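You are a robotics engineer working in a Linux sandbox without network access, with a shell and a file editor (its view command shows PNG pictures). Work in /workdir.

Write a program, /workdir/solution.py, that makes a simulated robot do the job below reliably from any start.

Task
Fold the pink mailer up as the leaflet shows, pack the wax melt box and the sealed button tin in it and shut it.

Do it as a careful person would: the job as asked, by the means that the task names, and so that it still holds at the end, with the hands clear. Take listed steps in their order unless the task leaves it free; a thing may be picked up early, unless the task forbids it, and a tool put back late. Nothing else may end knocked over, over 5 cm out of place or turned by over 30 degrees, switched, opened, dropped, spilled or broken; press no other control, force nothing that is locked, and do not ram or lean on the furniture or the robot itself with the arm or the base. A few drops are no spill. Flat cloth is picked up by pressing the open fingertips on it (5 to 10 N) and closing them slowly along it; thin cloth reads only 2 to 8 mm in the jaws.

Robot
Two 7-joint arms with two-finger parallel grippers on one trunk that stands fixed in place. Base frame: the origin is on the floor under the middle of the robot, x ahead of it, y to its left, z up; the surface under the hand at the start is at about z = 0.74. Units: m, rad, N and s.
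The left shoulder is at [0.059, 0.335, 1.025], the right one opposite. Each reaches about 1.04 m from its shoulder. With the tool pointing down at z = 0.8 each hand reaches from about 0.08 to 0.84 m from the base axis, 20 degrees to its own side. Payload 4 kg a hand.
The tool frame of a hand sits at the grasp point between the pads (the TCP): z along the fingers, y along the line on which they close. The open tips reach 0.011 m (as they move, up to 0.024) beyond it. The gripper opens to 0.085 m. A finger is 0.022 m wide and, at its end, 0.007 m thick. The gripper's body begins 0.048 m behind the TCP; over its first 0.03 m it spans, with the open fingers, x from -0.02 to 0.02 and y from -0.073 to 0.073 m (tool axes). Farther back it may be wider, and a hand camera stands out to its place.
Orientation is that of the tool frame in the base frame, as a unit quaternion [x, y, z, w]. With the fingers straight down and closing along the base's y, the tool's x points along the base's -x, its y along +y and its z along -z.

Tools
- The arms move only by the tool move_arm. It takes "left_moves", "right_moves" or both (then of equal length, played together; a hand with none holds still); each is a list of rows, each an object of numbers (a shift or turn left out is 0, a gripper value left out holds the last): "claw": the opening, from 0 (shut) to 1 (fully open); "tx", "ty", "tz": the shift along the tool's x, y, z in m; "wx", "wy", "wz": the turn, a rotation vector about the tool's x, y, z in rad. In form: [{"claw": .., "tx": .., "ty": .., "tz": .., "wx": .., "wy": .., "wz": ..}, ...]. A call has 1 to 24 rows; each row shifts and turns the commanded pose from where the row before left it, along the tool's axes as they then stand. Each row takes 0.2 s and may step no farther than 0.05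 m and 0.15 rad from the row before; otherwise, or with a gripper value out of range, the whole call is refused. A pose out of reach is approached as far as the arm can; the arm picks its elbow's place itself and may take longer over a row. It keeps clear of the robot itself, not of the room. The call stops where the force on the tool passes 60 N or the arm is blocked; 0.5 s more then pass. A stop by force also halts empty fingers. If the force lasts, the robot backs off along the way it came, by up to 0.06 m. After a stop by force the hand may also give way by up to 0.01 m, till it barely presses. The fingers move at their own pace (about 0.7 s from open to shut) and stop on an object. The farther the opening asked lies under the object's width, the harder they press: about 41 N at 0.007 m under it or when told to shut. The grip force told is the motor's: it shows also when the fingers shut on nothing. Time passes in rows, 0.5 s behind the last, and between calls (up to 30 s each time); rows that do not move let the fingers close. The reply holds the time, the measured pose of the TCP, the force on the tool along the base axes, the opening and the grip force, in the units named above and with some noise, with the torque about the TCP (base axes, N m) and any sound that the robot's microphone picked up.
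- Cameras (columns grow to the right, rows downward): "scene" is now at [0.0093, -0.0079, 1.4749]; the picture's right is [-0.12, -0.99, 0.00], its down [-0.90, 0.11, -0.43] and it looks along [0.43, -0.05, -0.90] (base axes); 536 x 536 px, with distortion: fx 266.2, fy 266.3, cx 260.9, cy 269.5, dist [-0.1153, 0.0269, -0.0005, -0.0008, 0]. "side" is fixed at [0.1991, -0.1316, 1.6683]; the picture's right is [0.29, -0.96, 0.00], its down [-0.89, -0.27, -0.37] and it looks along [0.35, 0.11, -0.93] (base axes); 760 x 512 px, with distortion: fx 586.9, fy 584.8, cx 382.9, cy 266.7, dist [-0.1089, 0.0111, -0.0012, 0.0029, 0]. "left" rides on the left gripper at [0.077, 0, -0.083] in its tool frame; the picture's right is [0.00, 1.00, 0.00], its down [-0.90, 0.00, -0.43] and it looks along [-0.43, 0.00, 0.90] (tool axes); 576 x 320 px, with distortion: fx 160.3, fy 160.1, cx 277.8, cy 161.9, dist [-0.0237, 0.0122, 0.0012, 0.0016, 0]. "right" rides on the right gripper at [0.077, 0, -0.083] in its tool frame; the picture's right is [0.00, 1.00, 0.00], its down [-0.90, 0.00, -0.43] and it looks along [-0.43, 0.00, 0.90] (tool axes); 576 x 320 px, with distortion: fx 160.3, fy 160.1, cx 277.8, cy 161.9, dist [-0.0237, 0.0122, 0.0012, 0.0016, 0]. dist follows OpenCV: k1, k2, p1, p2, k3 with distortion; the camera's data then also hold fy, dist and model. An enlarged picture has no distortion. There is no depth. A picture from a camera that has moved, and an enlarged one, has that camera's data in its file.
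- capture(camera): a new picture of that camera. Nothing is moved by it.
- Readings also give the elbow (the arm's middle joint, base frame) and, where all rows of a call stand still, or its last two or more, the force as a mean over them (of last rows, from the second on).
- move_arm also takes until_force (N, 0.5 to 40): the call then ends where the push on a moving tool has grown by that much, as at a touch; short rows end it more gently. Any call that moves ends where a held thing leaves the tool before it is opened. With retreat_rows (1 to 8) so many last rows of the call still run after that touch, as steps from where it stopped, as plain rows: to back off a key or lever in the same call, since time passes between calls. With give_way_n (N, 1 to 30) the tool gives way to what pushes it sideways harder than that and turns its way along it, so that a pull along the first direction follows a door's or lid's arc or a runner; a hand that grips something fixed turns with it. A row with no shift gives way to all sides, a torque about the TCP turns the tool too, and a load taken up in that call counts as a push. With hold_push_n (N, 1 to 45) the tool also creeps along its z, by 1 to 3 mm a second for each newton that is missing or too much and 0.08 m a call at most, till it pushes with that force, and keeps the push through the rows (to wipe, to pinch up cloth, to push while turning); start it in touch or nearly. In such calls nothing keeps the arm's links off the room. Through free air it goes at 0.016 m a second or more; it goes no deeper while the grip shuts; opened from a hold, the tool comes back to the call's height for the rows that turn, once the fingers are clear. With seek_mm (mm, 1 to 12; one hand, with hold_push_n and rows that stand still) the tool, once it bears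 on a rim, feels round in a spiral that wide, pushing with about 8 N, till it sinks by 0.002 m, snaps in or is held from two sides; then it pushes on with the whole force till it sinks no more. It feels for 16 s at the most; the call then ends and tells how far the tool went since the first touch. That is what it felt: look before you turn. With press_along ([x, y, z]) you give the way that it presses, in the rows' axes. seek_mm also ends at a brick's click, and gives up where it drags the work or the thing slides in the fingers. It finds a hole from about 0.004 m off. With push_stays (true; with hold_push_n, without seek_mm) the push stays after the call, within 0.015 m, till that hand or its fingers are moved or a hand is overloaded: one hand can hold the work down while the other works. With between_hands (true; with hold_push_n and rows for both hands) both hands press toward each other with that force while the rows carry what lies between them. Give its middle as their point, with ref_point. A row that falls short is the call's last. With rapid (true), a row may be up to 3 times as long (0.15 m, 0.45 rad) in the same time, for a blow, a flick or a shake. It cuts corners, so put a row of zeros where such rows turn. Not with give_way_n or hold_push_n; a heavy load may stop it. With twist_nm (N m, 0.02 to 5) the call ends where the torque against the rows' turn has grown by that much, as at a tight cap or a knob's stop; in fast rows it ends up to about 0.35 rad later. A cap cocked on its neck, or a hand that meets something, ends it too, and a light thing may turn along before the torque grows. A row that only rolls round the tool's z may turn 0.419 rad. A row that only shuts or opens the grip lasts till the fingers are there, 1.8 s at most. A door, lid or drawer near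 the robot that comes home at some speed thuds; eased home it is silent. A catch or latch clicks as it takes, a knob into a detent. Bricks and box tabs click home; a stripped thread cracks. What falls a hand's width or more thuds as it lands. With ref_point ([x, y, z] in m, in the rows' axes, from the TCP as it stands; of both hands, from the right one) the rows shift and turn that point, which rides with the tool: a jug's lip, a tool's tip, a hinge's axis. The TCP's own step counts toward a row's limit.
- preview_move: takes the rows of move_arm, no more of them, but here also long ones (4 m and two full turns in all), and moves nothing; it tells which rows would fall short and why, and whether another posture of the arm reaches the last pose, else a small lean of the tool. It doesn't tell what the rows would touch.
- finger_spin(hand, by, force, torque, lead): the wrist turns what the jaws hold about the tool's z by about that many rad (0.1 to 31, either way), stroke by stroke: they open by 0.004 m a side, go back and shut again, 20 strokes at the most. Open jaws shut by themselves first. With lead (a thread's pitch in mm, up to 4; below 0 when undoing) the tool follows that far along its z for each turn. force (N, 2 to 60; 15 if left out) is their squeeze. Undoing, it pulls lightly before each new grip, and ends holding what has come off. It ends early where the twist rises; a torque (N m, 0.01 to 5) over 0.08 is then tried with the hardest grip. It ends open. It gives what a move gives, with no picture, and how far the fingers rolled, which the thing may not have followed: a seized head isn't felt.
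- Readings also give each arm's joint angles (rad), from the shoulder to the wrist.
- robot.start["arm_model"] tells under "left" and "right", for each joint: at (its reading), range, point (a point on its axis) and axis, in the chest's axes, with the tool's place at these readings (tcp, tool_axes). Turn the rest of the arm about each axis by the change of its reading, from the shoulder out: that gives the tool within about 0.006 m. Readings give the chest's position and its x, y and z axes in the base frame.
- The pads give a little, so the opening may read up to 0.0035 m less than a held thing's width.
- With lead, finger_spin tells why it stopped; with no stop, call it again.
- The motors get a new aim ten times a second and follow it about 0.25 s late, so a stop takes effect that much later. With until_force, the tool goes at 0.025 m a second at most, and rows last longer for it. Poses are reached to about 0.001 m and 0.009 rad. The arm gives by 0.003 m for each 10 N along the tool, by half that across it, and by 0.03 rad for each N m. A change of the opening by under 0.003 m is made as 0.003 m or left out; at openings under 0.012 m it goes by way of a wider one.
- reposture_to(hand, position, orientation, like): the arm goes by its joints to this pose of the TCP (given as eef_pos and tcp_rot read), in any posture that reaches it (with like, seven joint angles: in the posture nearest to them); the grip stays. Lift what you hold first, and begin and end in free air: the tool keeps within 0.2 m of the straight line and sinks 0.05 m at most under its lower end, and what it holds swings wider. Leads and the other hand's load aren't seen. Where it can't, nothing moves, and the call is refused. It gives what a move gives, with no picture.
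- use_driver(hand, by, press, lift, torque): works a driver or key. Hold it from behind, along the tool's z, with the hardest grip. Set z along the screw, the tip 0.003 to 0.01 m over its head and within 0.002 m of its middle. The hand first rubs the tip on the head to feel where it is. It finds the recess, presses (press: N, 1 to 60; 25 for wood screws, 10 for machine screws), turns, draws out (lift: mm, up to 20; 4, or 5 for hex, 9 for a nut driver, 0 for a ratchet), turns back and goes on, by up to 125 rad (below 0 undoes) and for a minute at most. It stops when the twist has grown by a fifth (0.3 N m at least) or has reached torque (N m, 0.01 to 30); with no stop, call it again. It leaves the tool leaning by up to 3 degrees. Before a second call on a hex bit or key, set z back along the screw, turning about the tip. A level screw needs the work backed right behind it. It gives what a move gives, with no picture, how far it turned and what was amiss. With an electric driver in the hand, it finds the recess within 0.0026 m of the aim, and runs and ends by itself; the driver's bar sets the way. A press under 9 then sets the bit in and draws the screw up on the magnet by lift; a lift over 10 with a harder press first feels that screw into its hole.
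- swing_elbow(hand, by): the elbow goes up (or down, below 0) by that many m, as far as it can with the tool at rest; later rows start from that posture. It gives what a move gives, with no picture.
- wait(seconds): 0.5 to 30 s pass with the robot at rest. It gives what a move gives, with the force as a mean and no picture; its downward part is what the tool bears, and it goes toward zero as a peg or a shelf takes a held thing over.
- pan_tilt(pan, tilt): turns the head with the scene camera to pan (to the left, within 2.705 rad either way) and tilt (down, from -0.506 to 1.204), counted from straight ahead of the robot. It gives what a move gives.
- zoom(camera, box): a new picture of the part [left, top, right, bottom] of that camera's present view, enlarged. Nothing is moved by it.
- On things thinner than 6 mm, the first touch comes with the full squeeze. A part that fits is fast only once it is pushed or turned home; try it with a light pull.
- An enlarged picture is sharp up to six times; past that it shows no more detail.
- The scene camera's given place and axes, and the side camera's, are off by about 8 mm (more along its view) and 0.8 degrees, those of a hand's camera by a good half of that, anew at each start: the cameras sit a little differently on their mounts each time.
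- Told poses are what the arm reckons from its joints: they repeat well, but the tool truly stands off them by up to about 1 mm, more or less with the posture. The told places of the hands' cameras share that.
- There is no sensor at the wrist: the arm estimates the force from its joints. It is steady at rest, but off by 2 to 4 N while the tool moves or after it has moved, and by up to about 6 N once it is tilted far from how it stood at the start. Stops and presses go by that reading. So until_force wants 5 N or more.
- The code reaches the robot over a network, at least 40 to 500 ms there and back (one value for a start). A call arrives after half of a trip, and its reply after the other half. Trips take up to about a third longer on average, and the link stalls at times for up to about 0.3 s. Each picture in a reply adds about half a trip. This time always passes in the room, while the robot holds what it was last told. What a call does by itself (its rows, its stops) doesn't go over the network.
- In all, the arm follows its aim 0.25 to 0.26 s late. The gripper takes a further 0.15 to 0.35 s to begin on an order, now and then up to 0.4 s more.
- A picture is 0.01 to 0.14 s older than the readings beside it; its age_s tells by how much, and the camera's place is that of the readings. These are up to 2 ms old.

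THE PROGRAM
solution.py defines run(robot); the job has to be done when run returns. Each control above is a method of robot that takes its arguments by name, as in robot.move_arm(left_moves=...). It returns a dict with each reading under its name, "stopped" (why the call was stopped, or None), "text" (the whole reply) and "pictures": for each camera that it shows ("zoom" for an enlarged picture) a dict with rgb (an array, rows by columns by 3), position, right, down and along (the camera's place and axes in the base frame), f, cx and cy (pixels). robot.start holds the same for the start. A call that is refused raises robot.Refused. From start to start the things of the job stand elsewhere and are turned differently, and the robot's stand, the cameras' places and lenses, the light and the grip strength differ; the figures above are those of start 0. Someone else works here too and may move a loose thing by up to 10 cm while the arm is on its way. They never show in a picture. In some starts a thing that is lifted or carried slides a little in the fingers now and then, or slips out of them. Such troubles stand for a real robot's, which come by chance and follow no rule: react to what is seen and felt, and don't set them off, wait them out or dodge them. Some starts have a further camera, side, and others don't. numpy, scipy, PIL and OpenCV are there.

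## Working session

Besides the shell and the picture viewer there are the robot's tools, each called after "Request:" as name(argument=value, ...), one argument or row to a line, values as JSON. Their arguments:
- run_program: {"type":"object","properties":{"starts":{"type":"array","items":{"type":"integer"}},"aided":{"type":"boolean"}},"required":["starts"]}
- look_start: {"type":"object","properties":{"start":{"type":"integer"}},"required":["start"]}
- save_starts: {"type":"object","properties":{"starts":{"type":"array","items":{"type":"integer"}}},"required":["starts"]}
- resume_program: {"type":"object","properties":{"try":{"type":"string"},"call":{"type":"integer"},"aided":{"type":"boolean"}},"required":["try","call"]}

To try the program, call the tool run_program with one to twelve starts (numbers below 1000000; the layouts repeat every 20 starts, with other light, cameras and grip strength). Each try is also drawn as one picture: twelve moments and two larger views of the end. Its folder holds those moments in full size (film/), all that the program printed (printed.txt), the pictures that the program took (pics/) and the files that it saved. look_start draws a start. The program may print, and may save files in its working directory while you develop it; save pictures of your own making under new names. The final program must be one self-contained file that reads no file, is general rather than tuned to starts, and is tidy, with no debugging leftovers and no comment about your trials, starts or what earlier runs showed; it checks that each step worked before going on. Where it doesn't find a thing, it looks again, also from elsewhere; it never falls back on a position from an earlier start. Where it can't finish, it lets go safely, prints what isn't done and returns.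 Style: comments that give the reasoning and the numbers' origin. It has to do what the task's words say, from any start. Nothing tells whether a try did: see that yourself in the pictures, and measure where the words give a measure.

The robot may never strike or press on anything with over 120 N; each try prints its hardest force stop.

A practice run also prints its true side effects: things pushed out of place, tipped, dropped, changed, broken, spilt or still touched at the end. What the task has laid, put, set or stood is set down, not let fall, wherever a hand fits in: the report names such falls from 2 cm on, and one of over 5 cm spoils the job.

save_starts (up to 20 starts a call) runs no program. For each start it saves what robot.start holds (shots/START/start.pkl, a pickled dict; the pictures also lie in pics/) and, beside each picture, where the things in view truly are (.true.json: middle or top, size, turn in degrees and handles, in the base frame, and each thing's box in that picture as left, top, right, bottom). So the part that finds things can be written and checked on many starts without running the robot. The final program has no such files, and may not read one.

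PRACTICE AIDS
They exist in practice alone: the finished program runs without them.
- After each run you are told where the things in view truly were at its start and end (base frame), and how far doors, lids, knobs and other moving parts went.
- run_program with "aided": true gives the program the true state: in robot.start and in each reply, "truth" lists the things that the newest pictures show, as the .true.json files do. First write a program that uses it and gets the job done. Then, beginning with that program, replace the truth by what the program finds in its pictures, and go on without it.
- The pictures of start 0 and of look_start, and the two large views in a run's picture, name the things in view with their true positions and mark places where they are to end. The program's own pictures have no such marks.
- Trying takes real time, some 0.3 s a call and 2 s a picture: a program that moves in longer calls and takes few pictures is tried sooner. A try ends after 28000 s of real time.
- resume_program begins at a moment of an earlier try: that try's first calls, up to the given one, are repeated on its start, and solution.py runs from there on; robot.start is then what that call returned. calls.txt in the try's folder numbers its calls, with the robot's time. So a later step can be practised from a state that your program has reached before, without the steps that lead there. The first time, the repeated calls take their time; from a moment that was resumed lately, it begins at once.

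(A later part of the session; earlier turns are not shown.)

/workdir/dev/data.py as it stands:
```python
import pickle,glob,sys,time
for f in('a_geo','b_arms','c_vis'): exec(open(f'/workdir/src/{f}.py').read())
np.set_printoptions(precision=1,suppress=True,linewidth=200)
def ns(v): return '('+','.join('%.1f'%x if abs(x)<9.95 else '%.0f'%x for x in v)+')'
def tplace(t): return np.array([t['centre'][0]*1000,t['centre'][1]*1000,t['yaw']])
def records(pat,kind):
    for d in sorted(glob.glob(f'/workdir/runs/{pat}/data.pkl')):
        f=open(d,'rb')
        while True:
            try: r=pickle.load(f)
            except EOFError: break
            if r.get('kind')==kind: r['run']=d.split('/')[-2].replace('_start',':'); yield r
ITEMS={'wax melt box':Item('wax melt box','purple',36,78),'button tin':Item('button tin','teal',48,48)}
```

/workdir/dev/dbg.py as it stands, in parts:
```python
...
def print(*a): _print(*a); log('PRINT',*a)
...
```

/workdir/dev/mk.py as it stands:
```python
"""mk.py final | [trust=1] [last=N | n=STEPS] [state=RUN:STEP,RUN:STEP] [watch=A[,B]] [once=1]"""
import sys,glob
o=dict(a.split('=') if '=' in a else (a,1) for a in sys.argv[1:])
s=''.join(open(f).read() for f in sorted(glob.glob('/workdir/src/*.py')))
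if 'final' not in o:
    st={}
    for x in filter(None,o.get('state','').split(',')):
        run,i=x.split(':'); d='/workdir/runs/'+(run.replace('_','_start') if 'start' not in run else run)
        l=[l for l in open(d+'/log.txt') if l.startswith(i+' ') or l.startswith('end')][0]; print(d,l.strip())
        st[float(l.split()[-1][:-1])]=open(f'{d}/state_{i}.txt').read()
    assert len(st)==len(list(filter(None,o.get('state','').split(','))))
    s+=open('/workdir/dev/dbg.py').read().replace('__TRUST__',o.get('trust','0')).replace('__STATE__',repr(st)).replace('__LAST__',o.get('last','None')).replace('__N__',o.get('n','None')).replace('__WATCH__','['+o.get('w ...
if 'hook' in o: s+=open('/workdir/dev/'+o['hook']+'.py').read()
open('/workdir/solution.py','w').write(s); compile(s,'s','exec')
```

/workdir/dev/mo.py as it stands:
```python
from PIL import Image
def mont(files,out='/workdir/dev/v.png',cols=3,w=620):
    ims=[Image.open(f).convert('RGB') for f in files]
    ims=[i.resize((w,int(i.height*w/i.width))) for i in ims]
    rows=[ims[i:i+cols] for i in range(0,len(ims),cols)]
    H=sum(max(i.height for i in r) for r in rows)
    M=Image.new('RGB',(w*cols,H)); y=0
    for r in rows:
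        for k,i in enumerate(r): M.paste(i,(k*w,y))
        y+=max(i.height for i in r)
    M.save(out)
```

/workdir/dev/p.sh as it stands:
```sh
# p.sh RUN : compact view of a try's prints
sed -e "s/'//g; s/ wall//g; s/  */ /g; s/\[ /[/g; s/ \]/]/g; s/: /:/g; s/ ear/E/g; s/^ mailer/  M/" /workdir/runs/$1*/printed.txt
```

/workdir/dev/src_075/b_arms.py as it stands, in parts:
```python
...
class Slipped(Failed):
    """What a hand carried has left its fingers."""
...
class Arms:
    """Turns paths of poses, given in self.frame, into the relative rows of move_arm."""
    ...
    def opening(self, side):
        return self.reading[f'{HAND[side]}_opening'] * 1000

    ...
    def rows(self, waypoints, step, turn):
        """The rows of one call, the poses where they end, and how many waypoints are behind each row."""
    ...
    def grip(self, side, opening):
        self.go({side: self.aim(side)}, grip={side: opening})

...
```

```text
truly, parts that move: pink mailer right back ear turns from 90 (shut) to 0 (open) degrees: 0 at the start, -61.9 to 169.7 on the way, 89.5 at the end; pink mailer right lid wing turns from 90 (shut) to 0 (open) degrees: 0 at the start, -5.1 to 172 on the way, 90.8 at the end; pink mailer right inner wall turns from 90 (shut) to 0 (open) degrees: 0 at the start, 0 to 99.5 on the way, 87.5 at the end; pink mailer right wall top turns from 90 (shut) to 0 (open) degrees: 0 at the start, 0 to 99.4 on the way, 91.9 at the end; pink mailer right outer wall turns from 90 (shut) to 0 (open) degrees: -0 at the start, -0 to 90.4 on the way, 89.6 at the end; pink mailer left wall top turns from 90 (shut) to 0 (open) degrees: 0 at the start, 0 to 98.9 on the way, 91.9 at the end; pink mailer left inner wall turns from 90 (shut) to 0 (open) degrees: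 0 at the start, 0 to 110.4 on the way, 87.5 at the end; pink mailer left outer wall turns from 90 (shut) to 0 (open) degrees: -0 at the start, -0 to 90.4 on the way, 89.6 at the end
The mailer is folded, packed and shut.

start 20607: the program ran to its end; ended at 726 s after 349 calls; force stops 0; side effects: none; picture: runs/075_start20607/film.png
truly, at the start (base frame, m): pink mailer middle [0.403, 0.038, 0.741], turned -83.0 degrees; wax melt box middle [0.443, 0.327, 0.748], turned 121.0 degrees; pink mailer inside top [0.407, 0.039, 0.743], turned -83.0 degrees; sealed button tin middle [0.58, -0.164, 0.748], turned 47.0 degrees; pink mailer left inner wall middle [0.38, 0.234, 0.741], turned to 0.0 degrees (shut 90.0, open 0.0); pink mailer left wall top middle [0.384, 0.199, 0.741], turned to 0.0 degrees (shut 90.0, open 0.0); pink mailer left back ear middle [0.472, 0.16, 0.741], turned to 0.0 degrees (shut 90.0, open 0.0); pink mailer right wall top middle [0.422, -0.122, 0.741], turned to 0.0 degrees (shut 90.0, open 0.0); pink mailer right outer wall middle [0.417, -0.087, 0.741], turned to -0.0 degrees (shut 90.0, open 0.0); pink mailer right inner wall middle [0.426, -0.157, 0.741], turned to 0.0 degrees (shut 90.0, open 0.0); pink mailer left outer wall middle [0.388, 0.163, 0.741], turned to -0.0 degrees (shut 90.0, open 0.0); pink mailer right back ear middle [0.499, -0.064, 0.741], turned to 0.0 degrees (shut 90.0, open 0.0); pink mailer left lid wing middle [0.557, 0.163, 0.741], turned to 0.0 degrees (shut 90.0, open 0.0); pink mailer right front ear middle [0.333, -0.084, 0.741], turned to -0.0 degrees (shut 90.0, open 0.0); pink mailer right lid wing middle [0.582, -0.047, 0.741], turned to 0.0 degrees (shut 90.0, open 0.0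); pink mailer back wall middle [0.487, 0.048, 0.741], turned to -0.0 degrees (shut 90.0, open 0.0)
truly, at the end (base frame, m): pink mailer middle [0.455, -0.001, 0.741], turned -90.0 degrees; wax melt box middle [0.455, 0.04, 0.751], turned 1.0 degrees; pink mailer inside top [0.459, -0.001, 0.743], turned -90.0 degrees; sealed button tin middle [0.455, -0.019, 0.751], turned 45.0 degrees; brass v letter middle [0.54, -0.377, 0.754], turned -90.0 degrees; brass k letter middle [0.54, -0.427, 0.754], turned -90.0 degrees; corrugated card layer middle [0.379, 0.562, 0.754], turned -90.0 degrees; ribbed drying rack middle [0.421, 0.562, 0.746], turned -90.0 degrees; blue daisy blotter middle [0.462, 0.562, 0.754], turned -90.0 degrees; pink viola blotter middle [0.296, 0.562, 0.754], turned -90.0 degrees; brass diamond ornament middle [0.606, -0.377, 0.754], turned -90.0 degrees; brass e letter middle [0.606, -0.427, 0.754], turned -90.0 degrees; corrugated card layer middle [0.545, 0.562, 0.754], turned -90.0 degrees; pink mailer right wall top middle [0.455, -0.091, 0.806], turned to 93.0 degrees (shut 90.0, open 0.0); pink mailer left wall top middle [0.455, 0.09, 0.806], turned to 91.1 degrees (shut 90.0, open 0.0); green type tray middle [0.625, -0.402, 0.744], turned -90.0 degrees
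truly, parts that move: pink mailer left inner wall turns from 90 (shut) to 0 (open) degrees: 0 at the start, 0 to 106.7 on the way, 88.3 at the end; pink mailer left wall top turns from 90 (shut) to 0 (open) degrees: 0 at the start, 0 to 99.3 on the way, 91.1 at the end; pink mailer left back ear turns from 90 (shut) to 0 (open) degrees: 0 at the start, -40.9 to 169 on the way, 89.5 at the end; pink mailer right wall top turns from 90 (shut) to 0 (open) degrees: 0 at the start, 0 to 99.5 on the way, 93 at the end; pink mailer right outer wall turns from 90 (shut) to 0 (open) degrees: -0 at the start, -0 to 90.4 on the way, 89.6 at the end; pink mailer right inner wall turns from 90 (shut) to 0 (open) degrees: 0 at the start, 0 to 100 on the way, 86.4 at the end; pink mailer left outer wall turns from 90 (shut) to 0 (open) degrees: -0 at the start, -1.5 to 90.4 on the way, 89.6 at the end; pink mailer right back ear turns from 90 (shut) to 0 (open) degrees: 0 at the start, -73.3 to 170.8 on the way, 89.5 at the end
The mailer is folded, packed and shut.

start 20710: the program ran to its end; ended at 721 s after 328 calls; force stops 0; side effects: none; picture: runs/075_start20710/film.png
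truly, at the start (base frame, m): pink mailer middle [0.393, 0.003, 0.741], turned -94.0 degrees; wax melt box middle [0.561, 0.257, 0.748], turned 96.0 degrees; pink mailer inside top [0.397, 0.002, 0.743], turned -94.0 degrees; sealed button tin middle [0.651, -0.193, 0.748], turned -8.0 degrees; pink mailer left inner wall middle [0.406, 0.199, 0.741], turned to 0.0 degrees (shut 90.0, open 0.0); pink mailer left wall top middle [0.404, 0.164, 0.741], turned to 0.0 degrees (shut 90.0, open 0.0); pink mailer left back ear middle [0.484, 0.11, 0.741], turned to 0.0 degrees (shut 90.0, open 0.0); pink mailer right inner wall middle [0.381, -0.194, 0.741], turned to 0.0 degrees (shut 90.0, open 0.0); pink mailer left outer wall middle [0.401, 0.128, 0.741], turned to -0.0 degrees (shut 90.0, open 0.0); pink mailer right back ear middle [0.469, -0.115, 0.741], turned to 0.0 degrees (shut 90.0, open 0.0); pink mailer left lid wing middle [0.568, 0.098, 0.741], turned to 0.0 degrees (shut 90.0, open 0.0); pink mailer right wall top middle [0.383, -0.159, 0.741], turned to 0.0 degrees (shut 90.0, open 0.0); pink mailer right lid wing middle [0.554, -0.114, 0.741], turned to 0.0 degrees (shut 90.0, open 0.0); pink mailer right outer wall middle [0.385, -0.123, 0.741], turned to -0.0 degrees (shut 90.0, open 0.0); pink mailer left front ear middle [0.317, 0.121, 0.741], turned to -0.0 degrees (shut 90.0, open 0.0); blue daisy blotter middle [0.512, 0.462, 0.754], turned -90.0 degrees
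truly, at the end (base frame, m): pink mailer middle [0.453, 0.0, 0.741], turned -90.0 degrees; wax melt box middle [0.452, 0.044, 0.751], turned 1.0 degrees; pink mailer inside top [0.457, 0.0, 0.743], turned -90.0 degrees; sealed button tin middle [0.454, -0.017, 0.751], turned 9.0 degrees; pink viola blotter middle [0.346, 0.462, 0.754], turned -90.0 degrees; corrugated card layer middle [0.429, 0.462, 0.754], turned -90.0 degrees; ribbed drying rack middle [0.471, 0.462, 0.746], turned -90.0 degrees; blue daisy blotter middle [0.512, 0.462, 0.754], turned -90.0 degrees; corrugated card layer middle [0.595, 0.462, 0.754], turned -90.0 degrees; brass v letter middle [0.59, -0.477, 0.754], turned -90.0 degrees; pink mailer left wall top middle [0.452, 0.091, 0.806], turned to 92.9 degrees (shut 90.0, open 0.0); brass k letter middle [0.59, -0.527, 0.754], turned -90.0 degrees; pink mailer right wall top middle [0.454, -0.09, 0.806], turned to 92.9 degrees (shut 90.0, open 0.0); pink mailer left front ear middle [0.423, 0.09, 0.773], turned to 89.5 degrees (shut 90.0, open 0.0); pink mailer left outer wall middle [0.452, 0.094, 0.774], turned to 89.6 degrees (shut 90.0, open 0.0); pink mailer right front ear middle [0.424, -0.09, 0.773], turned to 89.5 degrees (shut 90.0, open 0.0)
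truly, parts that move: pink mailer left inner wall turns from 90 (shut) to 0 (open) degrees: 0 at the start, 0 to 100 on the way, 86.4 at the end; pink mailer left wall top turns from 90 (shut) to 0 (open) degrees: 0 at the start, 0 to 99.4 on the way, 92.9 at the end; pink mailer left back ear turns from 90 (shut) to 0 (open) degrees: 0 at the start, -37.4 to 168.8 on the way, 89.5 at the end; pink mailer right inner wall turns from 90 (shut) to 0 (open) degrees: 0 at the start, 0 to 104.7 on the way, 86.5 at the end; pink mailer left outer wall turns from 90 (shut) to 0 (open) degrees: -0 at the start, -0 to 90.4 on the way, 89.6 at the end; pink mailer right back ear turns from 90 (shut) to 0 (open) degrees: 0 at the start, -68.5 to 168.1 on the way, 89.5 at the end; pink mailer left lid wing turns from 90 (shut) to 0 (open) degrees: 0 at the start, 0 to 172 on the way, 91.5 at the end; pink mailer right wall top turns from 90 (shut) to 0 (open) degrees: 0 at the start, 0 to 99.5 on the way, 92.9 at the end
The mailer is folded, packed and shut.

start 20812: the program ran to its end; ended at 775 s after 327 calls; force stops 0; side effects: none; picture: runs/075_start20812/film.png
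truly, at the start (base frame, m): pink mailer middle [0.364, -0.053, 0.741], turned -56.0 degrees; wax melt box middle [0.627, 0.231, 0.748], turned 97.0 degrees; pink mailer inside top [0.367, -0.051, 0.743], turned -56.0 degrees; sealed button tin middle [0.611, -0.244, 0.748], turned -10.0 degrees; pink mailer right inner wall middle [0.473, -0.217, 0.741], turned to 0.0 degrees (shut 90.0, open 0.0); pink mailer right wall top middle [0.454, -0.188, 0.741], turned to 0.0 degrees (shut 90.0, open 0.0); pink mailer right outer wall middle [0.434, -0.158, 0.741], turned to -0.0 degrees (shut 90.0, open 0.0); pink mailer right back ear middle [0.496, -0.101, 0.741], turned to 0.0 degrees (shut 90.0, open 0.0); pink mailer right front ear middle [0.357, -0.194, 0.741], turned to -0.0 degrees (shut 90.0, open 0.0); pink mailer left lid wing middle [0.445, 0.128, 0.741], turned to 0.0 degrees (shut 90.0, open 0.0); pink mailer left back ear middle [0.371, 0.087, 0.741], turned to 0.0 degrees (shut 90.0, open 0.0); pink mailer right lid wing middle [0.563, -0.048, 0.741], turned to 0.0 degrees (shut 90.0, open 0.0); pink mailer lid middle [0.504, 0.04, 0.741], turned to -0.0 degrees (shut 90.0, open 0.0); pink mailer back wall middle [0.435, -0.006, 0.741], turned to -0.0 degrees (shut 90.0, open 0.0); pink mailer tuck flap middle [0.57, 0.084, 0.741], turned to -0.0 degrees (shut 90.0, open 0.0); blue daisy blotter middle [0.462, 0.362, 0.754], turned -90.0 degrees
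truly, at the end (base frame, m): pink mailer middle [0.455, 0.002, 0.741], turned -90.0 degrees; pink mailer inside top [0.459, 0.002, 0.743], turned -90.0 degrees; sealed button tin middle [0.456, -0.018, 0.751], turned 10.0 degrees; corrugated card layer middle [0.379, 0.362, 0.754], turned -90.0 degrees; ribbed drying rack middle [0.421, 0.362, 0.746], turned -90.0 degrees; blue daisy blotter middle [0.462, 0.362, 0.754], turned -90.0 degrees; pink viola blotter middle [0.296, 0.362, 0.754], turned -90.0 degrees; corrugated card layer middle [0.545, 0.362, 0.754], turned -90.0 degrees; brass wing nut middle [0.548, 0.498, 0.757], turned -90.0 degrees; flower press base middle [0.442, 0.57, 0.772], turned -90.0 degrees; pink mailer left wall top middle [0.456, 0.092, 0.806], turned to 92.6 degrees (shut 90.0, open 0.0); brass v letter middle [0.54, -0.577, 0.754], turned -90.0 degrees; pink mailer right wall top middle [0.455, -0.089, 0.806], turned to 92.9 degrees (shut 90.0, open 0.0); hardware block middle [0.548, 0.57, 0.747], turned -90.0 degrees; pink mailer left front ear middle [0.426, 0.092, 0.773], turned to 89.5 degrees (shut 90.0, open 0.0); pink mailer left outer wall middle [0.456, 0.095, 0.774], turned to 89.6 degrees (shut 90.0, open 0.0)
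truly, parts that move: pink mailer right inner wall turns from 90 (shut) to 0 (open) degrees: 0 at the start, 0 to 108.1 on the way, 86.5 at the end; pink mailer right wall top turns from 90 (shut) to 0 (open) degrees: 0 at the start, 0 to 99.4 on the way, 92.9 at the end; pink mailer right outer wall turns from 90 (shut) to 0 (open) degrees: -0 at the start, -0 to 90.4 on the way, 89.6 at the end; pink mailer right back ear turns from 90 (shut) to 0 (open) degrees: 0 at the start, -49.2 to 164.9 on the way, 89.5 at the end; pink mailer right front ear turns from 90 (shut) to 0 (open) degrees: -0 at the start, -6.1 to 170.9 on the way, 89.5 at the end; pink mailer left lid wing turns from 90 (shut) to 0 (open) degrees: 0 at the start, 0 to 172 on the way, 91.2 at the end; pink mailer left back ear turns from 90 (shut) to 0 (open) degrees: 0 at the start, -24.1 to 167.5 on the way, 89.5 at the end; pink mailer right lid wing turns from 90 (shut) to 0 (open) degrees: 0 at the start, -3.5 to 171.8 on the way, 91.4 at the end
The mailer is folded, packed and shut.

start 20914: the program ran to its end; ended at 697 s after 319 calls; force stops 0; side effects: none; picture: runs/075_start20914/film.png
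truly, at the start (base frame, m): pink mailer middle [0.467, 0.028, 0.741], turned -98.0 degrees; wax melt box middle [0.659, 0.204, 0.748], turned 14.0 degrees; pink mailer inside top [0.471, 0.027, 0.743], turned -98.0 degrees; sealed button tin middle [0.675, -0.217, 0.748], turned 119.0 degrees; pink mailer right back ear middle [0.535, -0.096, 0.741], turned to 0.0 degrees (shut 90.0, open 0.0); pink mailer right wall top middle [0.446, -0.133, 0.741], turned to 0.0 degrees (shut 90.0, open 0.0); pink mailer right inner wall middle [0.442, -0.168, 0.741], turned to 0.0 degrees (shut 90.0, open 0.0); pink mailer right outer wall middle [0.451, -0.097, 0.741], turned to -0.0 degrees (shut 90.0, open 0.0); pink mailer right lid wing middle [0.62, -0.1, 0.741], turned to 0.0 degrees (shut 90.0, open 0.0); pink mailer left wall top middle [0.489, 0.188, 0.741], turned to 0.0 degrees (shut 90.0, open 0.0); pink mailer left inner wall middle [0.493, 0.223, 0.741], turned to 0.0 degrees (shut 90.0, open 0.0); pink mailer left outer wall middle [0.484, 0.152, 0.741], turned to -0.0 degrees (shut 90.0, open 0.0); pink mailer right front ear middle [0.37, -0.074, 0.741], turned to -0.0 degrees (shut 90.0, open 0.0); pink mailer back wall middle [0.552, 0.016, 0.741], turned to -0.0 degrees (shut 90.0, open 0.0); pink mailer left back ear middle [0.565, 0.129, 0.741], turned to 0.0 degrees (shut 90.0, open 0.0); pink mailer lid middle [0.634, 0.005, 0.741], turned to -0.0 degrees (shut 90.0, open 0.0)
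truly, at the end (base frame, m): pink mailer middle [0.454, 0.001, 0.741], turned -90.0 degrees; wax melt box middle [0.454, 0.041, 0.751], turned 1.0 degrees; pink mailer inside top [0.458, 0.001, 0.743], turned -90.0 degrees; sealed button tin middle [0.455, -0.019, 0.751], turned 139.0 degrees; pink viola blotter middle [0.396, 0.412, 0.754], turned -90.0 degrees; corrugated card layer middle [0.479, 0.412, 0.754], turned -90.0 degrees; ribbed drying rack middle [0.521, 0.412, 0.746], turned -90.0 degrees; blue daisy blotter middle [0.562, 0.412, 0.754], turned -90.0 degrees; pink mailer left wall top middle [0.454, 0.091, 0.806], turned to 92.9 degrees (shut 90.0, open 0.0); pink mailer right wall top middle [0.455, -0.09, 0.806], turned to 92.9 degrees (shut 90.0, open 0.0); corrugated card layer middle [0.645, 0.412, 0.754], turned -90.0 degrees; pink mailer left front ear middle [0.424, 0.091, 0.773], turned to 89.5 degrees (shut 90.0, open 0.0); pink mailer right front ear middle [0.425, -0.09, 0.773], turned to 89.5 degrees (shut 90.0, open 0.0); pink mailer left outer wall middle [0.454, 0.094, 0.774], turned to 89.6 degrees (shut 90.0, open 0.0); pink mailer right outer wall middle [0.455, -0.093, 0.774], turned to 89.6 degrees (shut 90.0, open 0.0); pink mailer left inner wall middle [0.454, 0.087, 0.774], turned to 86.5 degrees (shut 90.0, open 0.0)
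truly, parts that move: pink mailer right back ear turns from 90 (shut) to 0 (open) degrees: 0 at the start, -75 to 169.1 on the way, 89.5 at the end; pink mailer right wall top turns from 90 (shut) to 0 (open) degrees: 0 at the start, 0 to 99.5 on the way, 92.9 at the end; pink mailer right inner wall turns from 90 (shut) to 0 (open) degrees: 0 at the start, 0 to 106.7 on the way, 86.5 at the end; pink mailer right outer wall turns from 90 (shut) to 0 (open) degrees: -0 at the start, -0 to 90.4 on the way, 89.6 at the end; pink mailer right lid wing turns from 90 (shut) to 0 (open) degrees: 0 at the start, -5.3 to 172 on the way, 91.4 at the end; pink mailer left wall top turns from 90 (shut) to 0 (open) degrees: 0 at the start, 0 to 99.4 on the way, 92.9 at the end; pink mailer left inner wall turns from 90 (shut) to 0 (open) degrees: 0 at the start, 0 to 107.7 on the way, 86.5 at the end; pink mailer left outer wall turns from 90 (shut) to 0 (open) degrees: -0 at the start, -2.2 to 90.4 on the way, 89.6 at the end
The mailer is folded, packed and shut.

start 21015: the program ran to its end; ended at 774 s after 375 calls; force stops 0; side effects: none; picture: runs/075_start21015/film.png
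truly, at the start (base frame, m): pink mailer middle [0.528, 0.031, 0.741], turned -115.0 degrees; wax melt box middle [0.72, 0.203, 0.748], turned -75.0 degrees; pink mailer inside top [0.532, 0.03, 0.743], turned -115.0 degrees; sealed button tin middle [0.621, -0.288, 0.748], turned 56.0 degrees; pink mailer right inner wall middle [0.444, -0.147, 0.741], turned to 0.0 degrees (shut 90.0, open 0.0); pink mailer right wall top middle [0.459, -0.115, 0.741], turned to 0.0 degrees (shut 90.0, open 0.0); pink mailer right back ear middle [0.556, -0.106, 0.741], turned to 0.0 degrees (shut 90.0, open 0.0); pink mailer right outer wall middle [0.475, -0.083, 0.741], turned to -0.0 degrees (shut 90.0, open 0.0); pink mailer left front ear middle [0.5, 0.169, 0.741], turned to -0.0 degrees (shut 90.0, open 0.0); pink mailer right lid wing middle [0.635, -0.136, 0.741], turned to 0.0 degrees (shut 90.0, open 0.0); pink mailer left wall top middle [0.597, 0.178, 0.741], turned to 0.0 degrees (shut 90.0, open 0.0); pink mailer left outer wall middle [0.582, 0.145, 0.741], turned to -0.0 degrees (shut 90.0, open 0.0); pink mailer left inner wall middle [0.612, 0.21, 0.741], turned to 0.0 degrees (shut 90.0, open 0.0); corrugated card layer middle [0.479, 0.362, 0.754], turned -90.0 degrees; blue daisy blotter middle [0.562, 0.362, 0.754], turned -90.0 degrees; ribbed drying rack middle [0.521, 0.362, 0.746], turned -90.0 degrees
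truly, at the end (base frame, m): pink mailer middle [0.455, 0.001, 0.741], turned -91.0 degrees; wax melt box middle [0.456, 0.042, 0.751], turned -180.0 degrees; pink mailer inside top [0.459, 0.001, 0.743], turned -91.0 degrees; sealed button tin middle [0.456, -0.019, 0.751], turned 80.0 degrees; pink viola blotter middle [0.396, 0.362, 0.754], turned -90.0 degrees; corrugated card layer middle [0.479, 0.362, 0.754], turned -90.0 degrees; ribbed drying rack middle [0.521, 0.362, 0.746], turned -90.0 degrees; blue daisy blotter middle [0.562, 0.362, 0.754], turned -90.0 degrees; pink mailer left wall top middle [0.456, 0.091, 0.806], turned to 92.3 degrees (shut 90.0, open 0.0); pink mailer right wall top middle [0.454, -0.09, 0.806], turned to 92.6 degrees (shut 90.0, open 0.0); flower press base middle [0.542, 0.57, 0.772], turned -90.0 degrees; corrugated card layer middle [0.645, 0.362, 0.754], turned -90.0 degrees; pink mailer left front ear middle [0.426, 0.091, 0.773], turned to 89.5 degrees (shut 90.0, open 0.0); pink mailer left outer wall middle [0.456, 0.094, 0.774], turned to 89.6 degrees (shut 90.0, open 0.0); pink mailer right front ear middle [0.424, -0.089, 0.773], turned to 89.5 degrees (shut 90.0, open 0.0); pink mailer right outer wall middle [0.454, -0.093, 0.774], turned to 89.6 degrees (shut 90.0, open 0.0)
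truly, parts that move: pink mailer right inner wall turns from 90 (shut) to 0 (open) degrees: 0 at the start, 0 to 109.7 on the way, 86.8 at the end; pink mailer right wall top turns from 90 (shut) to 0 (open) degrees: 0 at the start, 0 to 99.5 on the way, 92.6 at the end; pink mailer right back ear turns from 90 (shut) to 0 (open) degrees: 0 at the start, -71.1 to 172 on the way, 89.5 at the end; pink mailer right outer wall turns from 90 (shut) to 0 (open) degrees: -0 at the start, -0 to 90.4 on the way, 89.6 at the end; pink mailer left front ear turns from 90 (shut) to 0 (open) degrees: -0 at the start, -4 to 172 on the way, 89.5 at the end; pink mailer right lid wing turns from 90 (shut) to 0 (open) degrees: 0 at the start, -6.2 to 172 on the way, 91.5 at the end; pink mailer left wall top turns from 90 (shut) to 0 (open) degrees: 0 at the start, 0 to 99.3 on the way, 92.3 at the end; pink mailer left outer wall turns from 90 (shut) to 0 (open) degrees: -0 at the start, -1.7 to 90.4 on the way, 89.6 at the end
pack the wax melt box: it slipped out of the fingers
pack the wax melt box: it slipped out of the fingers
The mailer is folded, packed and shut.

start 21117: the program ran to its end; ended at 738 s after 343 calls; force stops 0; side effects: none; picture: runs/075_start21117/film.png
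truly, at the start (base frame, m): pink mailer middle [0.437, 0.087, 0.741], turned -67.0 degrees; wax melt box middle [0.661, 0.339, 0.748], turned -176.0 degrees; pink mailer inside top [0.441, 0.088, 0.743], turned -67.0 degrees; sealed button tin middle [0.482, -0.255, 0.748], turned -166.0 degrees; pink mailer right inner wall middle [0.513, -0.095, 0.741], turned to 0.0 degrees (shut 90.0, open 0.0); pink mailer right wall top middle [0.5, -0.062, 0.741], turned to 0.0 degrees (shut 90.0, open 0.0); pink mailer right outer wall middle [0.486, -0.029, 0.741], turned to -0.0 degrees (shut 90.0, open 0.0); pink mailer left lid wing middle [0.551, 0.25, 0.741], turned to 0.0 degrees (shut 90.0, open 0.0); pink mailer right back ear middle [0.558, 0.015, 0.741], turned to 0.0 degrees (shut 90.0, open 0.0); blue daisy blotter middle [0.562, 0.512, 0.754], turned -90.0 degrees; pink mailer right front ear middle [0.404, -0.05, 0.741], turned to -0.0 degrees (shut 90.0, open 0.0); corrugated card layer middle [0.479, 0.512, 0.754], turned -90.0 degrees; pink mailer left back ear middle [0.47, 0.224, 0.741], turned to 0.0 degrees (shut 90.0, open 0.0); ribbed drying rack middle [0.521, 0.512, 0.746], turned -90.0 degrees; corrugated card layer middle [0.645, 0.512, 0.754], turned -90.0 degrees; pink mailer right lid wing middle [0.633, 0.055, 0.741], turned to 0.0 degrees (shut 90.0, open 0.0)
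truly, at the end (base frame, m): pink mailer middle [0.454, 0.001, 0.741], turned -91.0 degrees; wax melt box middle [0.456, 0.04, 0.751], turned -1.0 degrees; pink mailer inside top [0.458, 0.001, 0.743], turned -91.0 degrees; sealed button tin middle [0.452, -0.019, 0.751], turned -160.0 degrees; pink viola blotter middle [0.396, 0.512, 0.754], turned -90.0 degrees; corrugated card layer middle [0.479, 0.512, 0.754], turned -90.0 degrees; ribbed drying rack middle [0.521, 0.512, 0.746], turned -90.0 degrees; blue daisy blotter middle [0.562, 0.512, 0.754], turned -90.0 degrees; pink mailer left wall top middle [0.455, 0.091, 0.806], turned to 92.9 degrees (shut 90.0, open 0.0); pink mailer right wall top middle [0.453, -0.089, 0.806], turned to 92.8 degrees (shut 90.0, open 0.0); brass v letter middle [0.64, -0.427, 0.754], turned -90.0 degrees; brass k letter middle [0.64, -0.477, 0.754], turned -90.0 degrees; pink mailer left front ear middle [0.425, 0.091, 0.773], turned to 89.5 degrees (shut 90.0, open 0.0); pink mailer left outer wall middle [0.455, 0.094, 0.774], turned to 89.6 degrees (shut 90.0, open 0.0); pink mailer right front ear middle [0.423, -0.089, 0.773], turned to 89.5 degrees (shut 90.0, open 0.0); pink mailer right outer wall middle [0.453, -0.093, 0.774], turned to 89.6 degrees (shut 90.0, open 0.0)
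truly, parts that move: pink mailer right inner wall turns from 90 (shut) to 0 (open) degrees: 0 at the start, 0 to 108.7 on the way, 86.6 at the end; pink mailer right wall top turns from 90 (shut) to 0 (open) degrees: 0 at the start, 0 to 99.4 on the way, 92.8 at the end; pink mailer right outer wall turns from 90 (shut) to 0 (open) degrees: -0 at the start, -0 to 90.4 on the way, 89.6 at the end; pink mailer left lid wing turns from 90 (shut) to 0 (open) degrees: 0 at the start, 0 to 172 on the way, 91 at the end; pink mailer right back ear turns from 90 (shut) to 0 (open) degrees: 0 at the start, -68 to 167.3 on the way, 89.5 at the end; pink mailer right front ear turns from 90 (shut) to 0 (open) degrees: -0 at the start, -5.7 to 171.6 on the way, 89.5 at the end; pink mailer left back ear turns from 90 (shut) to 0 (open) degrees: 0 at the start, -37 to 169.8 on the way, 89.5 at the end; pink mailer right lid wing turns from 90 (shut) to 0 (open) degrees: 0 at the start, -6.5 to 172 on the way, 90.9 at the end
The mailer is folded, packed and shut.
```

View /workdir/dev/v.png

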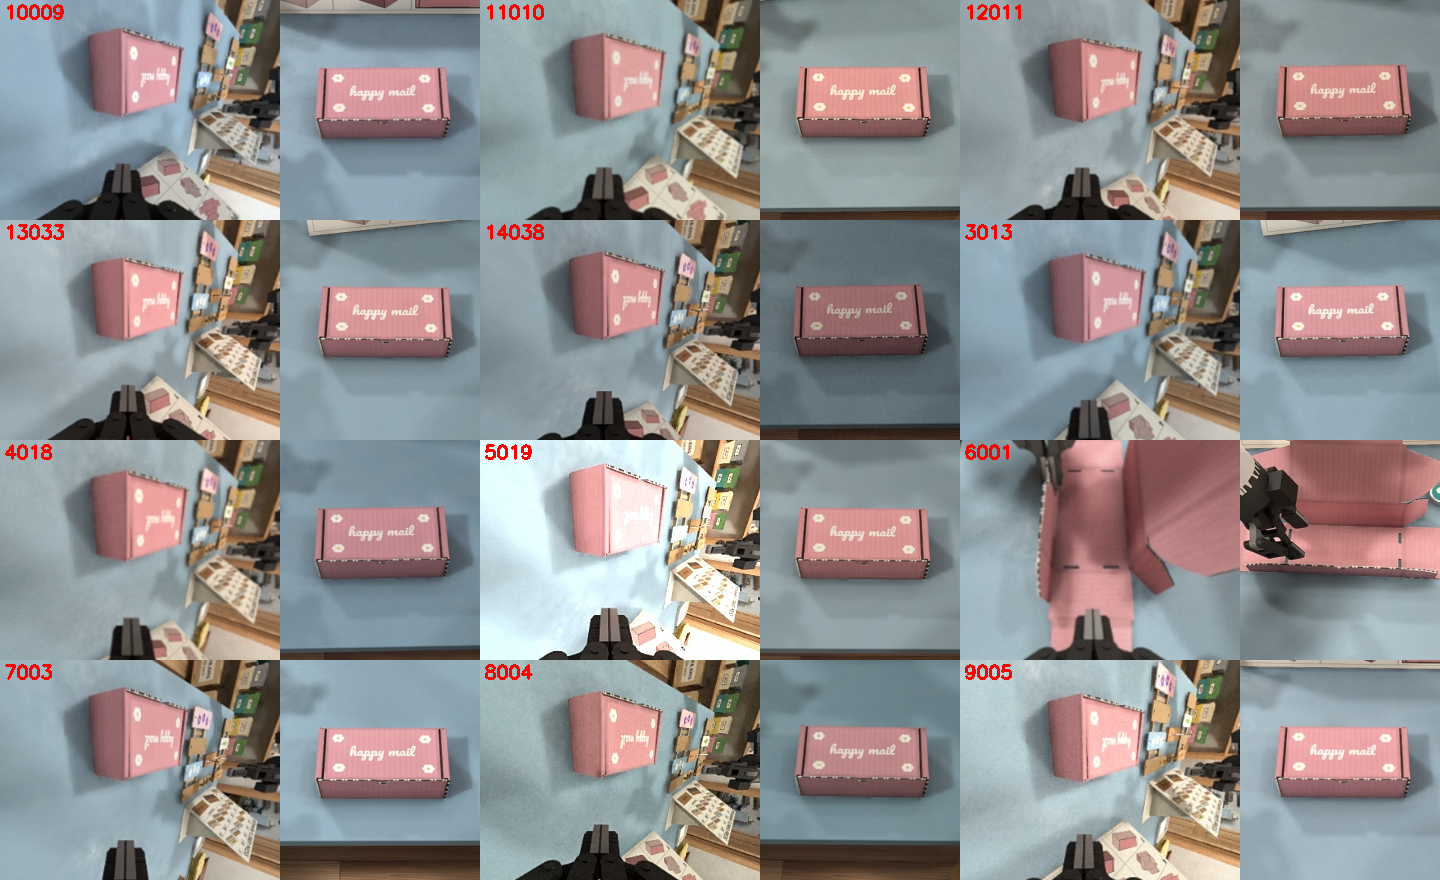

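```bash
cd /workdir; cat > dev/ends.py <<'E'
import sys,glob,cv2,numpy as np
ims=[]
for d in sum((sorted(glob.glob(f'/workdir/runs/{p}')) for p in sys.argv[1:]),[]):
    f=sorted(glob.glob(d+'/pics/*_right.png'))[-1]; g=sorted(glob.glob(d+'/pics/*_zoom.png'))[-1]; l=sorted(glob.glob(d+'/pics/*_left.png'))[-2]
    a=cv2.imread(f)[10:180,170:380]; b=cv2.imread(g); h,w=b.shape[:2]; b=cv2.resize(b[h*3//8:h*7//8,w//4:w*3//4],(190,170),interpolation=cv2.INTER_AREA)
    c=cv2.imread(l)[0:170,180:360]; c=np.uint8(255*(c/255)**.7)
    im=np.hstack([c,a,b]); cv2.putText(im,d.split('start')[1],(184,18),0,.6,(0,0,255),2); ims.append(im)
while len(ims)%3: ims.append(ims[0]*0)
cv2.imwrite('/workdir/dev/v.png',np.vstack([np.hstack(ims[i:i+3]) for i in range(0,len(ims),3)]))
E
python3 dev/ends.py '075_*'; grep -n wait runs/075_start20400/calls.txt; ls runs/075_start20400/pics | grep png | sed -n 28,70p | tr '\n' ' '
```

```text
91:91 210.5 s wait
140:140 365.4 s wait
419:419 989.6 s wait
097_left.png 125_zoom.png 126_right.png 141_zoom.png 142_right.png 167_zoom.png 168_left.png 203_zoom.png 204_left.png 271_zoom.png 272_right.png 285_zoom.png 286_left.png 297_zoom.png 298_right.png 327_zoom.png 328_right.png 336_zoom.png 337_zoom.png 341_zoom.png 342_left.png 352_zoom.png 355_left.png 358_left.png 369_zoom.png 370_left.png 371_left.png 378_zoom.png 379_left.png 381_left.png 385_zoom.png 386_zoom.png 388_right.png 390_right.png 400_zoom.png 401_right.png 402_right.png 407_zoom.png 408_left.png 416_zoom.png 417_right.png 433_zoom.png 434_right.png 
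```

View /workdir/dev/v.png

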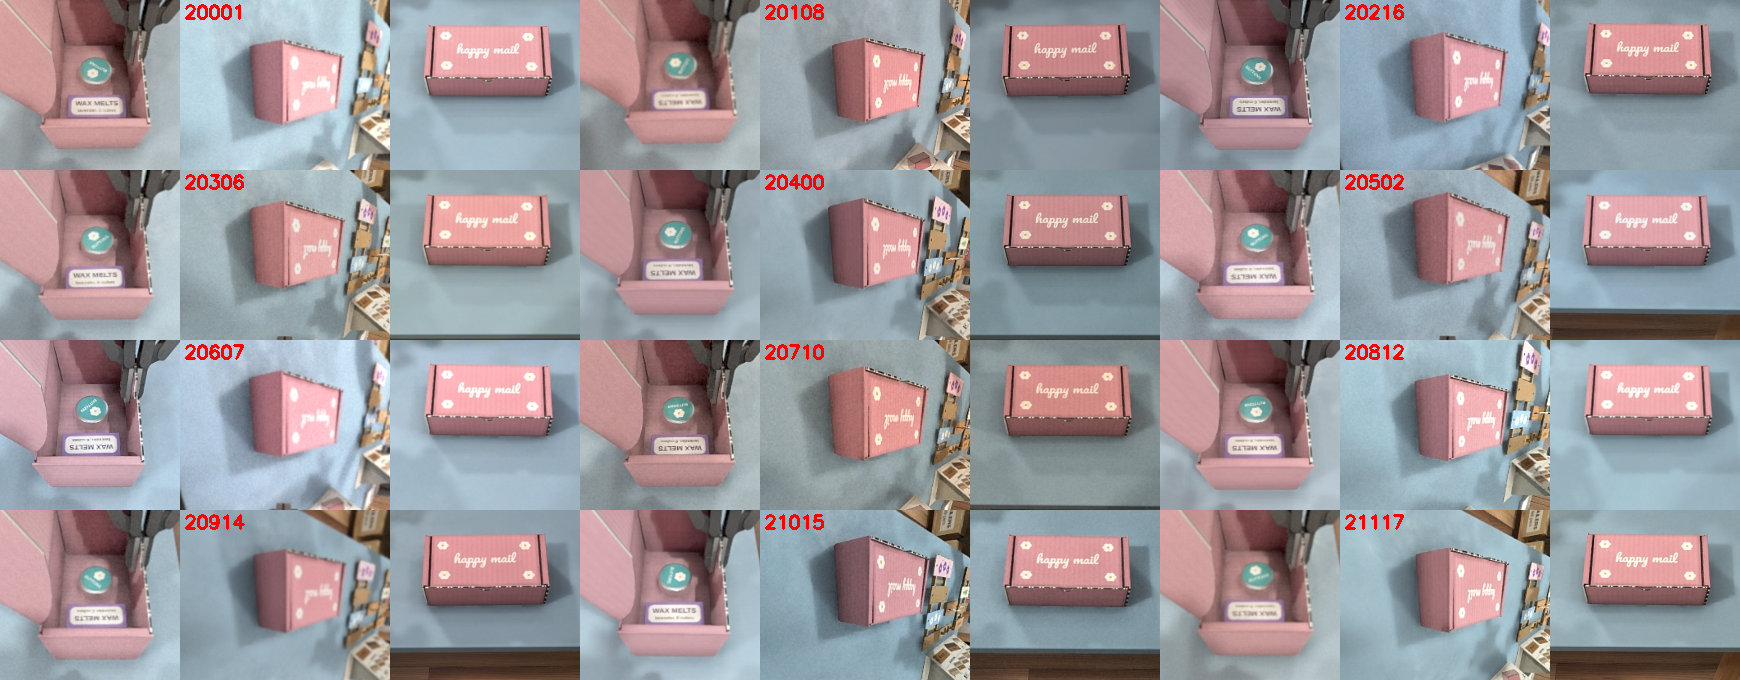

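```bash
cd /workdir; grep -H slipped runs/0[4-7]*/printed.txt | sed 's/runs\///; s/\/printed.txt//; s/: it slipped.*//' | tr '\n' ';'; echo; ls runs/075_start21015/pics | grep png | sed -n 40,75p | tr '\n' ' '; python3 - <<'E'
exec(open('/workdir/dev/mo.py').read())
p='/workdir/runs/075_start20400/pics/'
mont([p+n+'.png' for n in ('141_zoom','271_zoom','297_zoom','142_right','272_right','298_right')],w=560)
E
```

```text
046_start14:pack the wax melt box;046_start18:pack the wax melt box;047_start10:pack the button tin;048_start22:pack the wax melt box;048_start22:pack the wax melt box;049_start37:pack the wax melt box;065_start2016:pack the wax melt box;065_start847:lay the blank out;068_start10009:pack the wax melt box;075_start20306:pack the wax melt box;075_start21015:pack the wax melt box;075_start21015:pack the wax melt box;
248_left.png 250_left.png 261_zoom.png 262_zoom.png 265_left.png 267_left.png 278_zoom.png 279_zoom.png 283_zoom.png 284_left.png 294_zoom.png 296_left.png 299_left.png 309_zoom.png 310_left.png 311_left.png 318_zoom.png 319_left.png 320_left.png 325_zoom.png 326_zoom.png 328_right.png 330_right.png 340_zoom.png 341_right.png 342_right.png 347_zoom.png 348_left.png 356_zoom.png 357_right.png 373_zoom.png 374_right.png 394_zoom.png 395_left.png 418_zoom.png 419_right.png 
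```

View /workdir/dev/v.png

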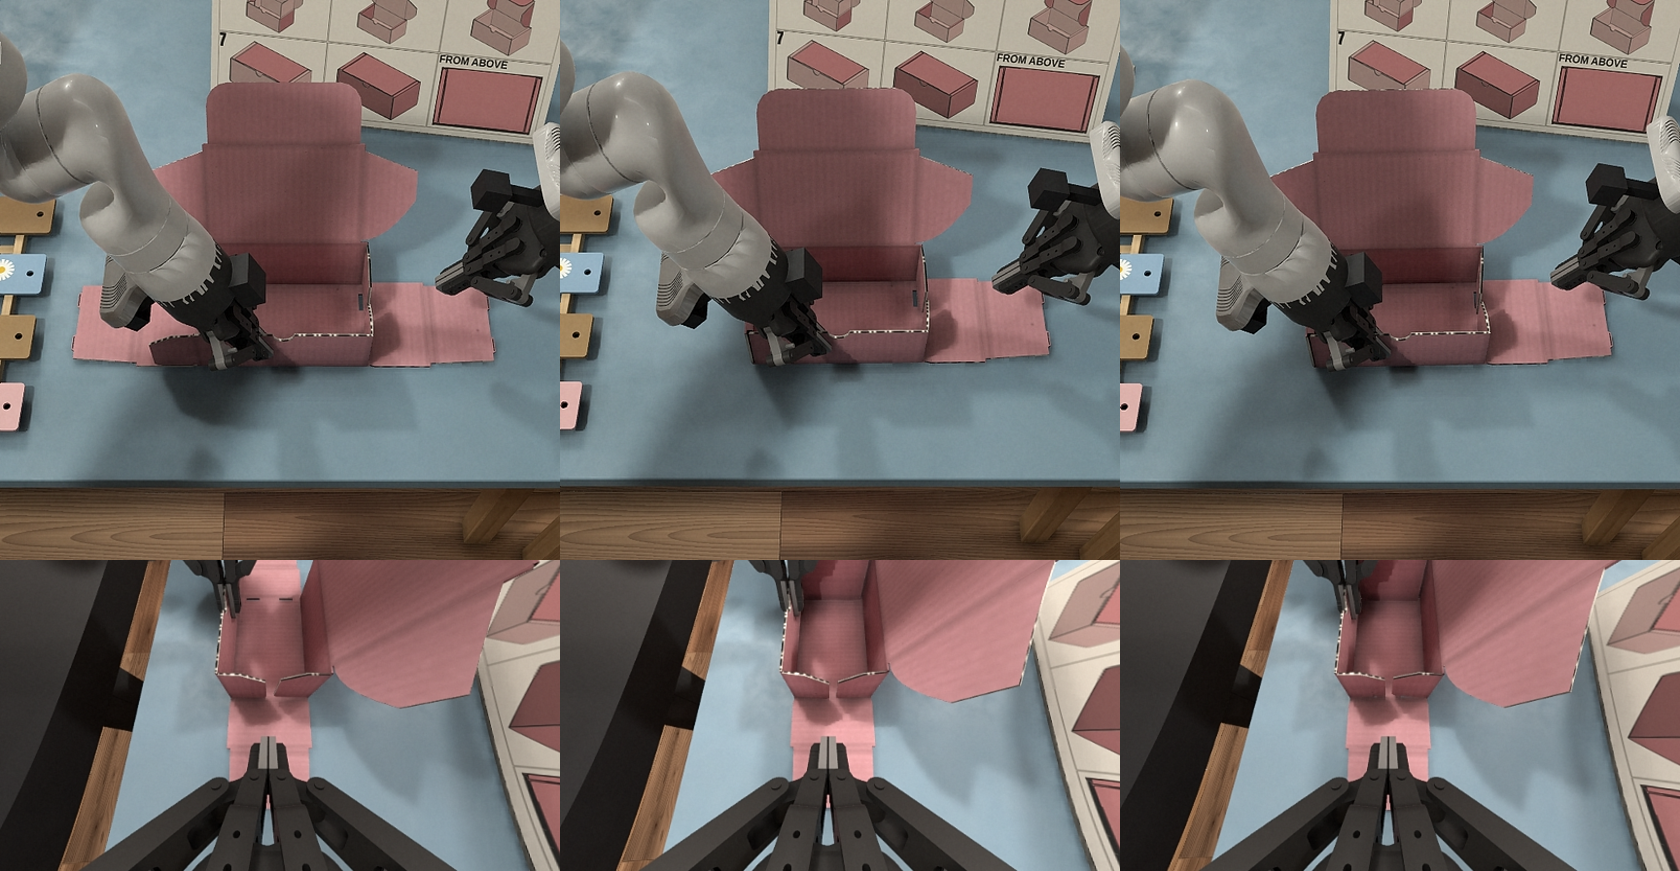

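```bash
cd /workdir; python3 - <<'E'
exec(open('/workdir/dev/data.py').read())
for pat in ('046_start14','046_start18','047_start10','048_start22','049_start37'):
    R=list(records(pat,'move'))
    for i,r in enumerate(R):
        if r['stop'] and 'left the tool' in r['stop'] and r['step'] in(1,8,9) :
            h='left' if 'left hand' in r['stop'] else 'right'; rows=r['args'][h+'_moves']; n=int(r['stop'].split('row ')[1].split()[0])
            print(pat,r['step'],h,'row',n,'of',len(rows),'w before %.1f after %.1f'%(R[i-1]['w'][h]*1000,r['w'][h]*1000),'claw %.1f'%(R[i-1]['args'][h+'_moves'][0].get('claw',0)*85),'height %.0f'%(-1000*sum(x['tz'] for x in rows[:n])))
from collections import Counter
c=Counter()
for r in records('0[45][6789]*','move'):
    if r['step'] in (8,9):
        for h in('left','right'):
            m=r['args'].get(h+'_moves')
            if m and len(m)==1 and abs(m[0].get('claw',0)*85-(31 if r['step']==8 else 43))<.1: c[(r['step'],round(r['w'][h]*1000*2)/2)]+=1
print(sorted(c.items()))
E
grep -l slipped runs/0[4-7]*/printed.txt | wc -l; ls -d runs/04[6-9]* runs/057* runs/059* runs/065* runs/068* runs/075* | wc -l
```

```text
046_start14 8 left row 7 of 16 w before 35.5 after 31.4 claw 31.0 height 32
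046_start18 8 left row 22 of 24 w before 35.5 after 31.4 claw 31.0 height 32
047_start10 9 right row 7 of 16 w before 47.3 after 43.1 claw 43.0 height 32
048_start22 8 left row 6 of 24 w before 35.5 after 31.2 claw 31.0 height 32
048_start22 8 left row 19 of 24 w before 35.5 after 31.2 claw 31.0 height 32
049_start37 8 left row 19 of 24 w before 35.3 after 30.9 claw 31.0 height 32
[((8, 31.0), 1), ((8, 35.0), 14), ((8, 35.5), 46), ((8, 36.0), 3), ((9, 43.0), 1), ((9, 43.5), 1), ((9, 47.0), 10), ((9, 47.5), 40), ((9, 48.0), 8)]
10
108
```

```bash
cd /workdir; tail -2 runs/074_start12011/calls.txt; head -2 runs/074_start12011/calls.txt; cat > dev/h_fall.py <<'E'

# opens the jaws once for each item while it passes high over the wall
_go=Arms.go; _done=set(); AT={8:__A__,9:__B__}
def go(s,paths,**k):
    if k.get('carrying') and STEPN[0] in AT and STEPN[0] not in _done and AT[STEPN[0]] is not None:
        (side,way),=paths.items(); _done.add(STEPN[0]); last=way[-3].copy(); last[0,3]=side*AT[STEPN[0]]
        _go(s,{side:way[:-2]+[last]},**k); s.grip(side,s.opening(side)+4); raise Slipped('test fall')
    return _go(s,paths,**k)
Arms.go=go
E
sed 's/__A__/55/; s/__B__/55/' dev/h_fall.py > dev/h_tmp.py; python3 dev/mk.py state=074_12011:8 n=2 hook=h_tmp
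```

```text
230 584.0 s zoom
231 584.8 s capture
1 3.4 s reposture_to
2 6.7 s reposture_to
/workdir/runs/074_start12011 end @231 584s
```

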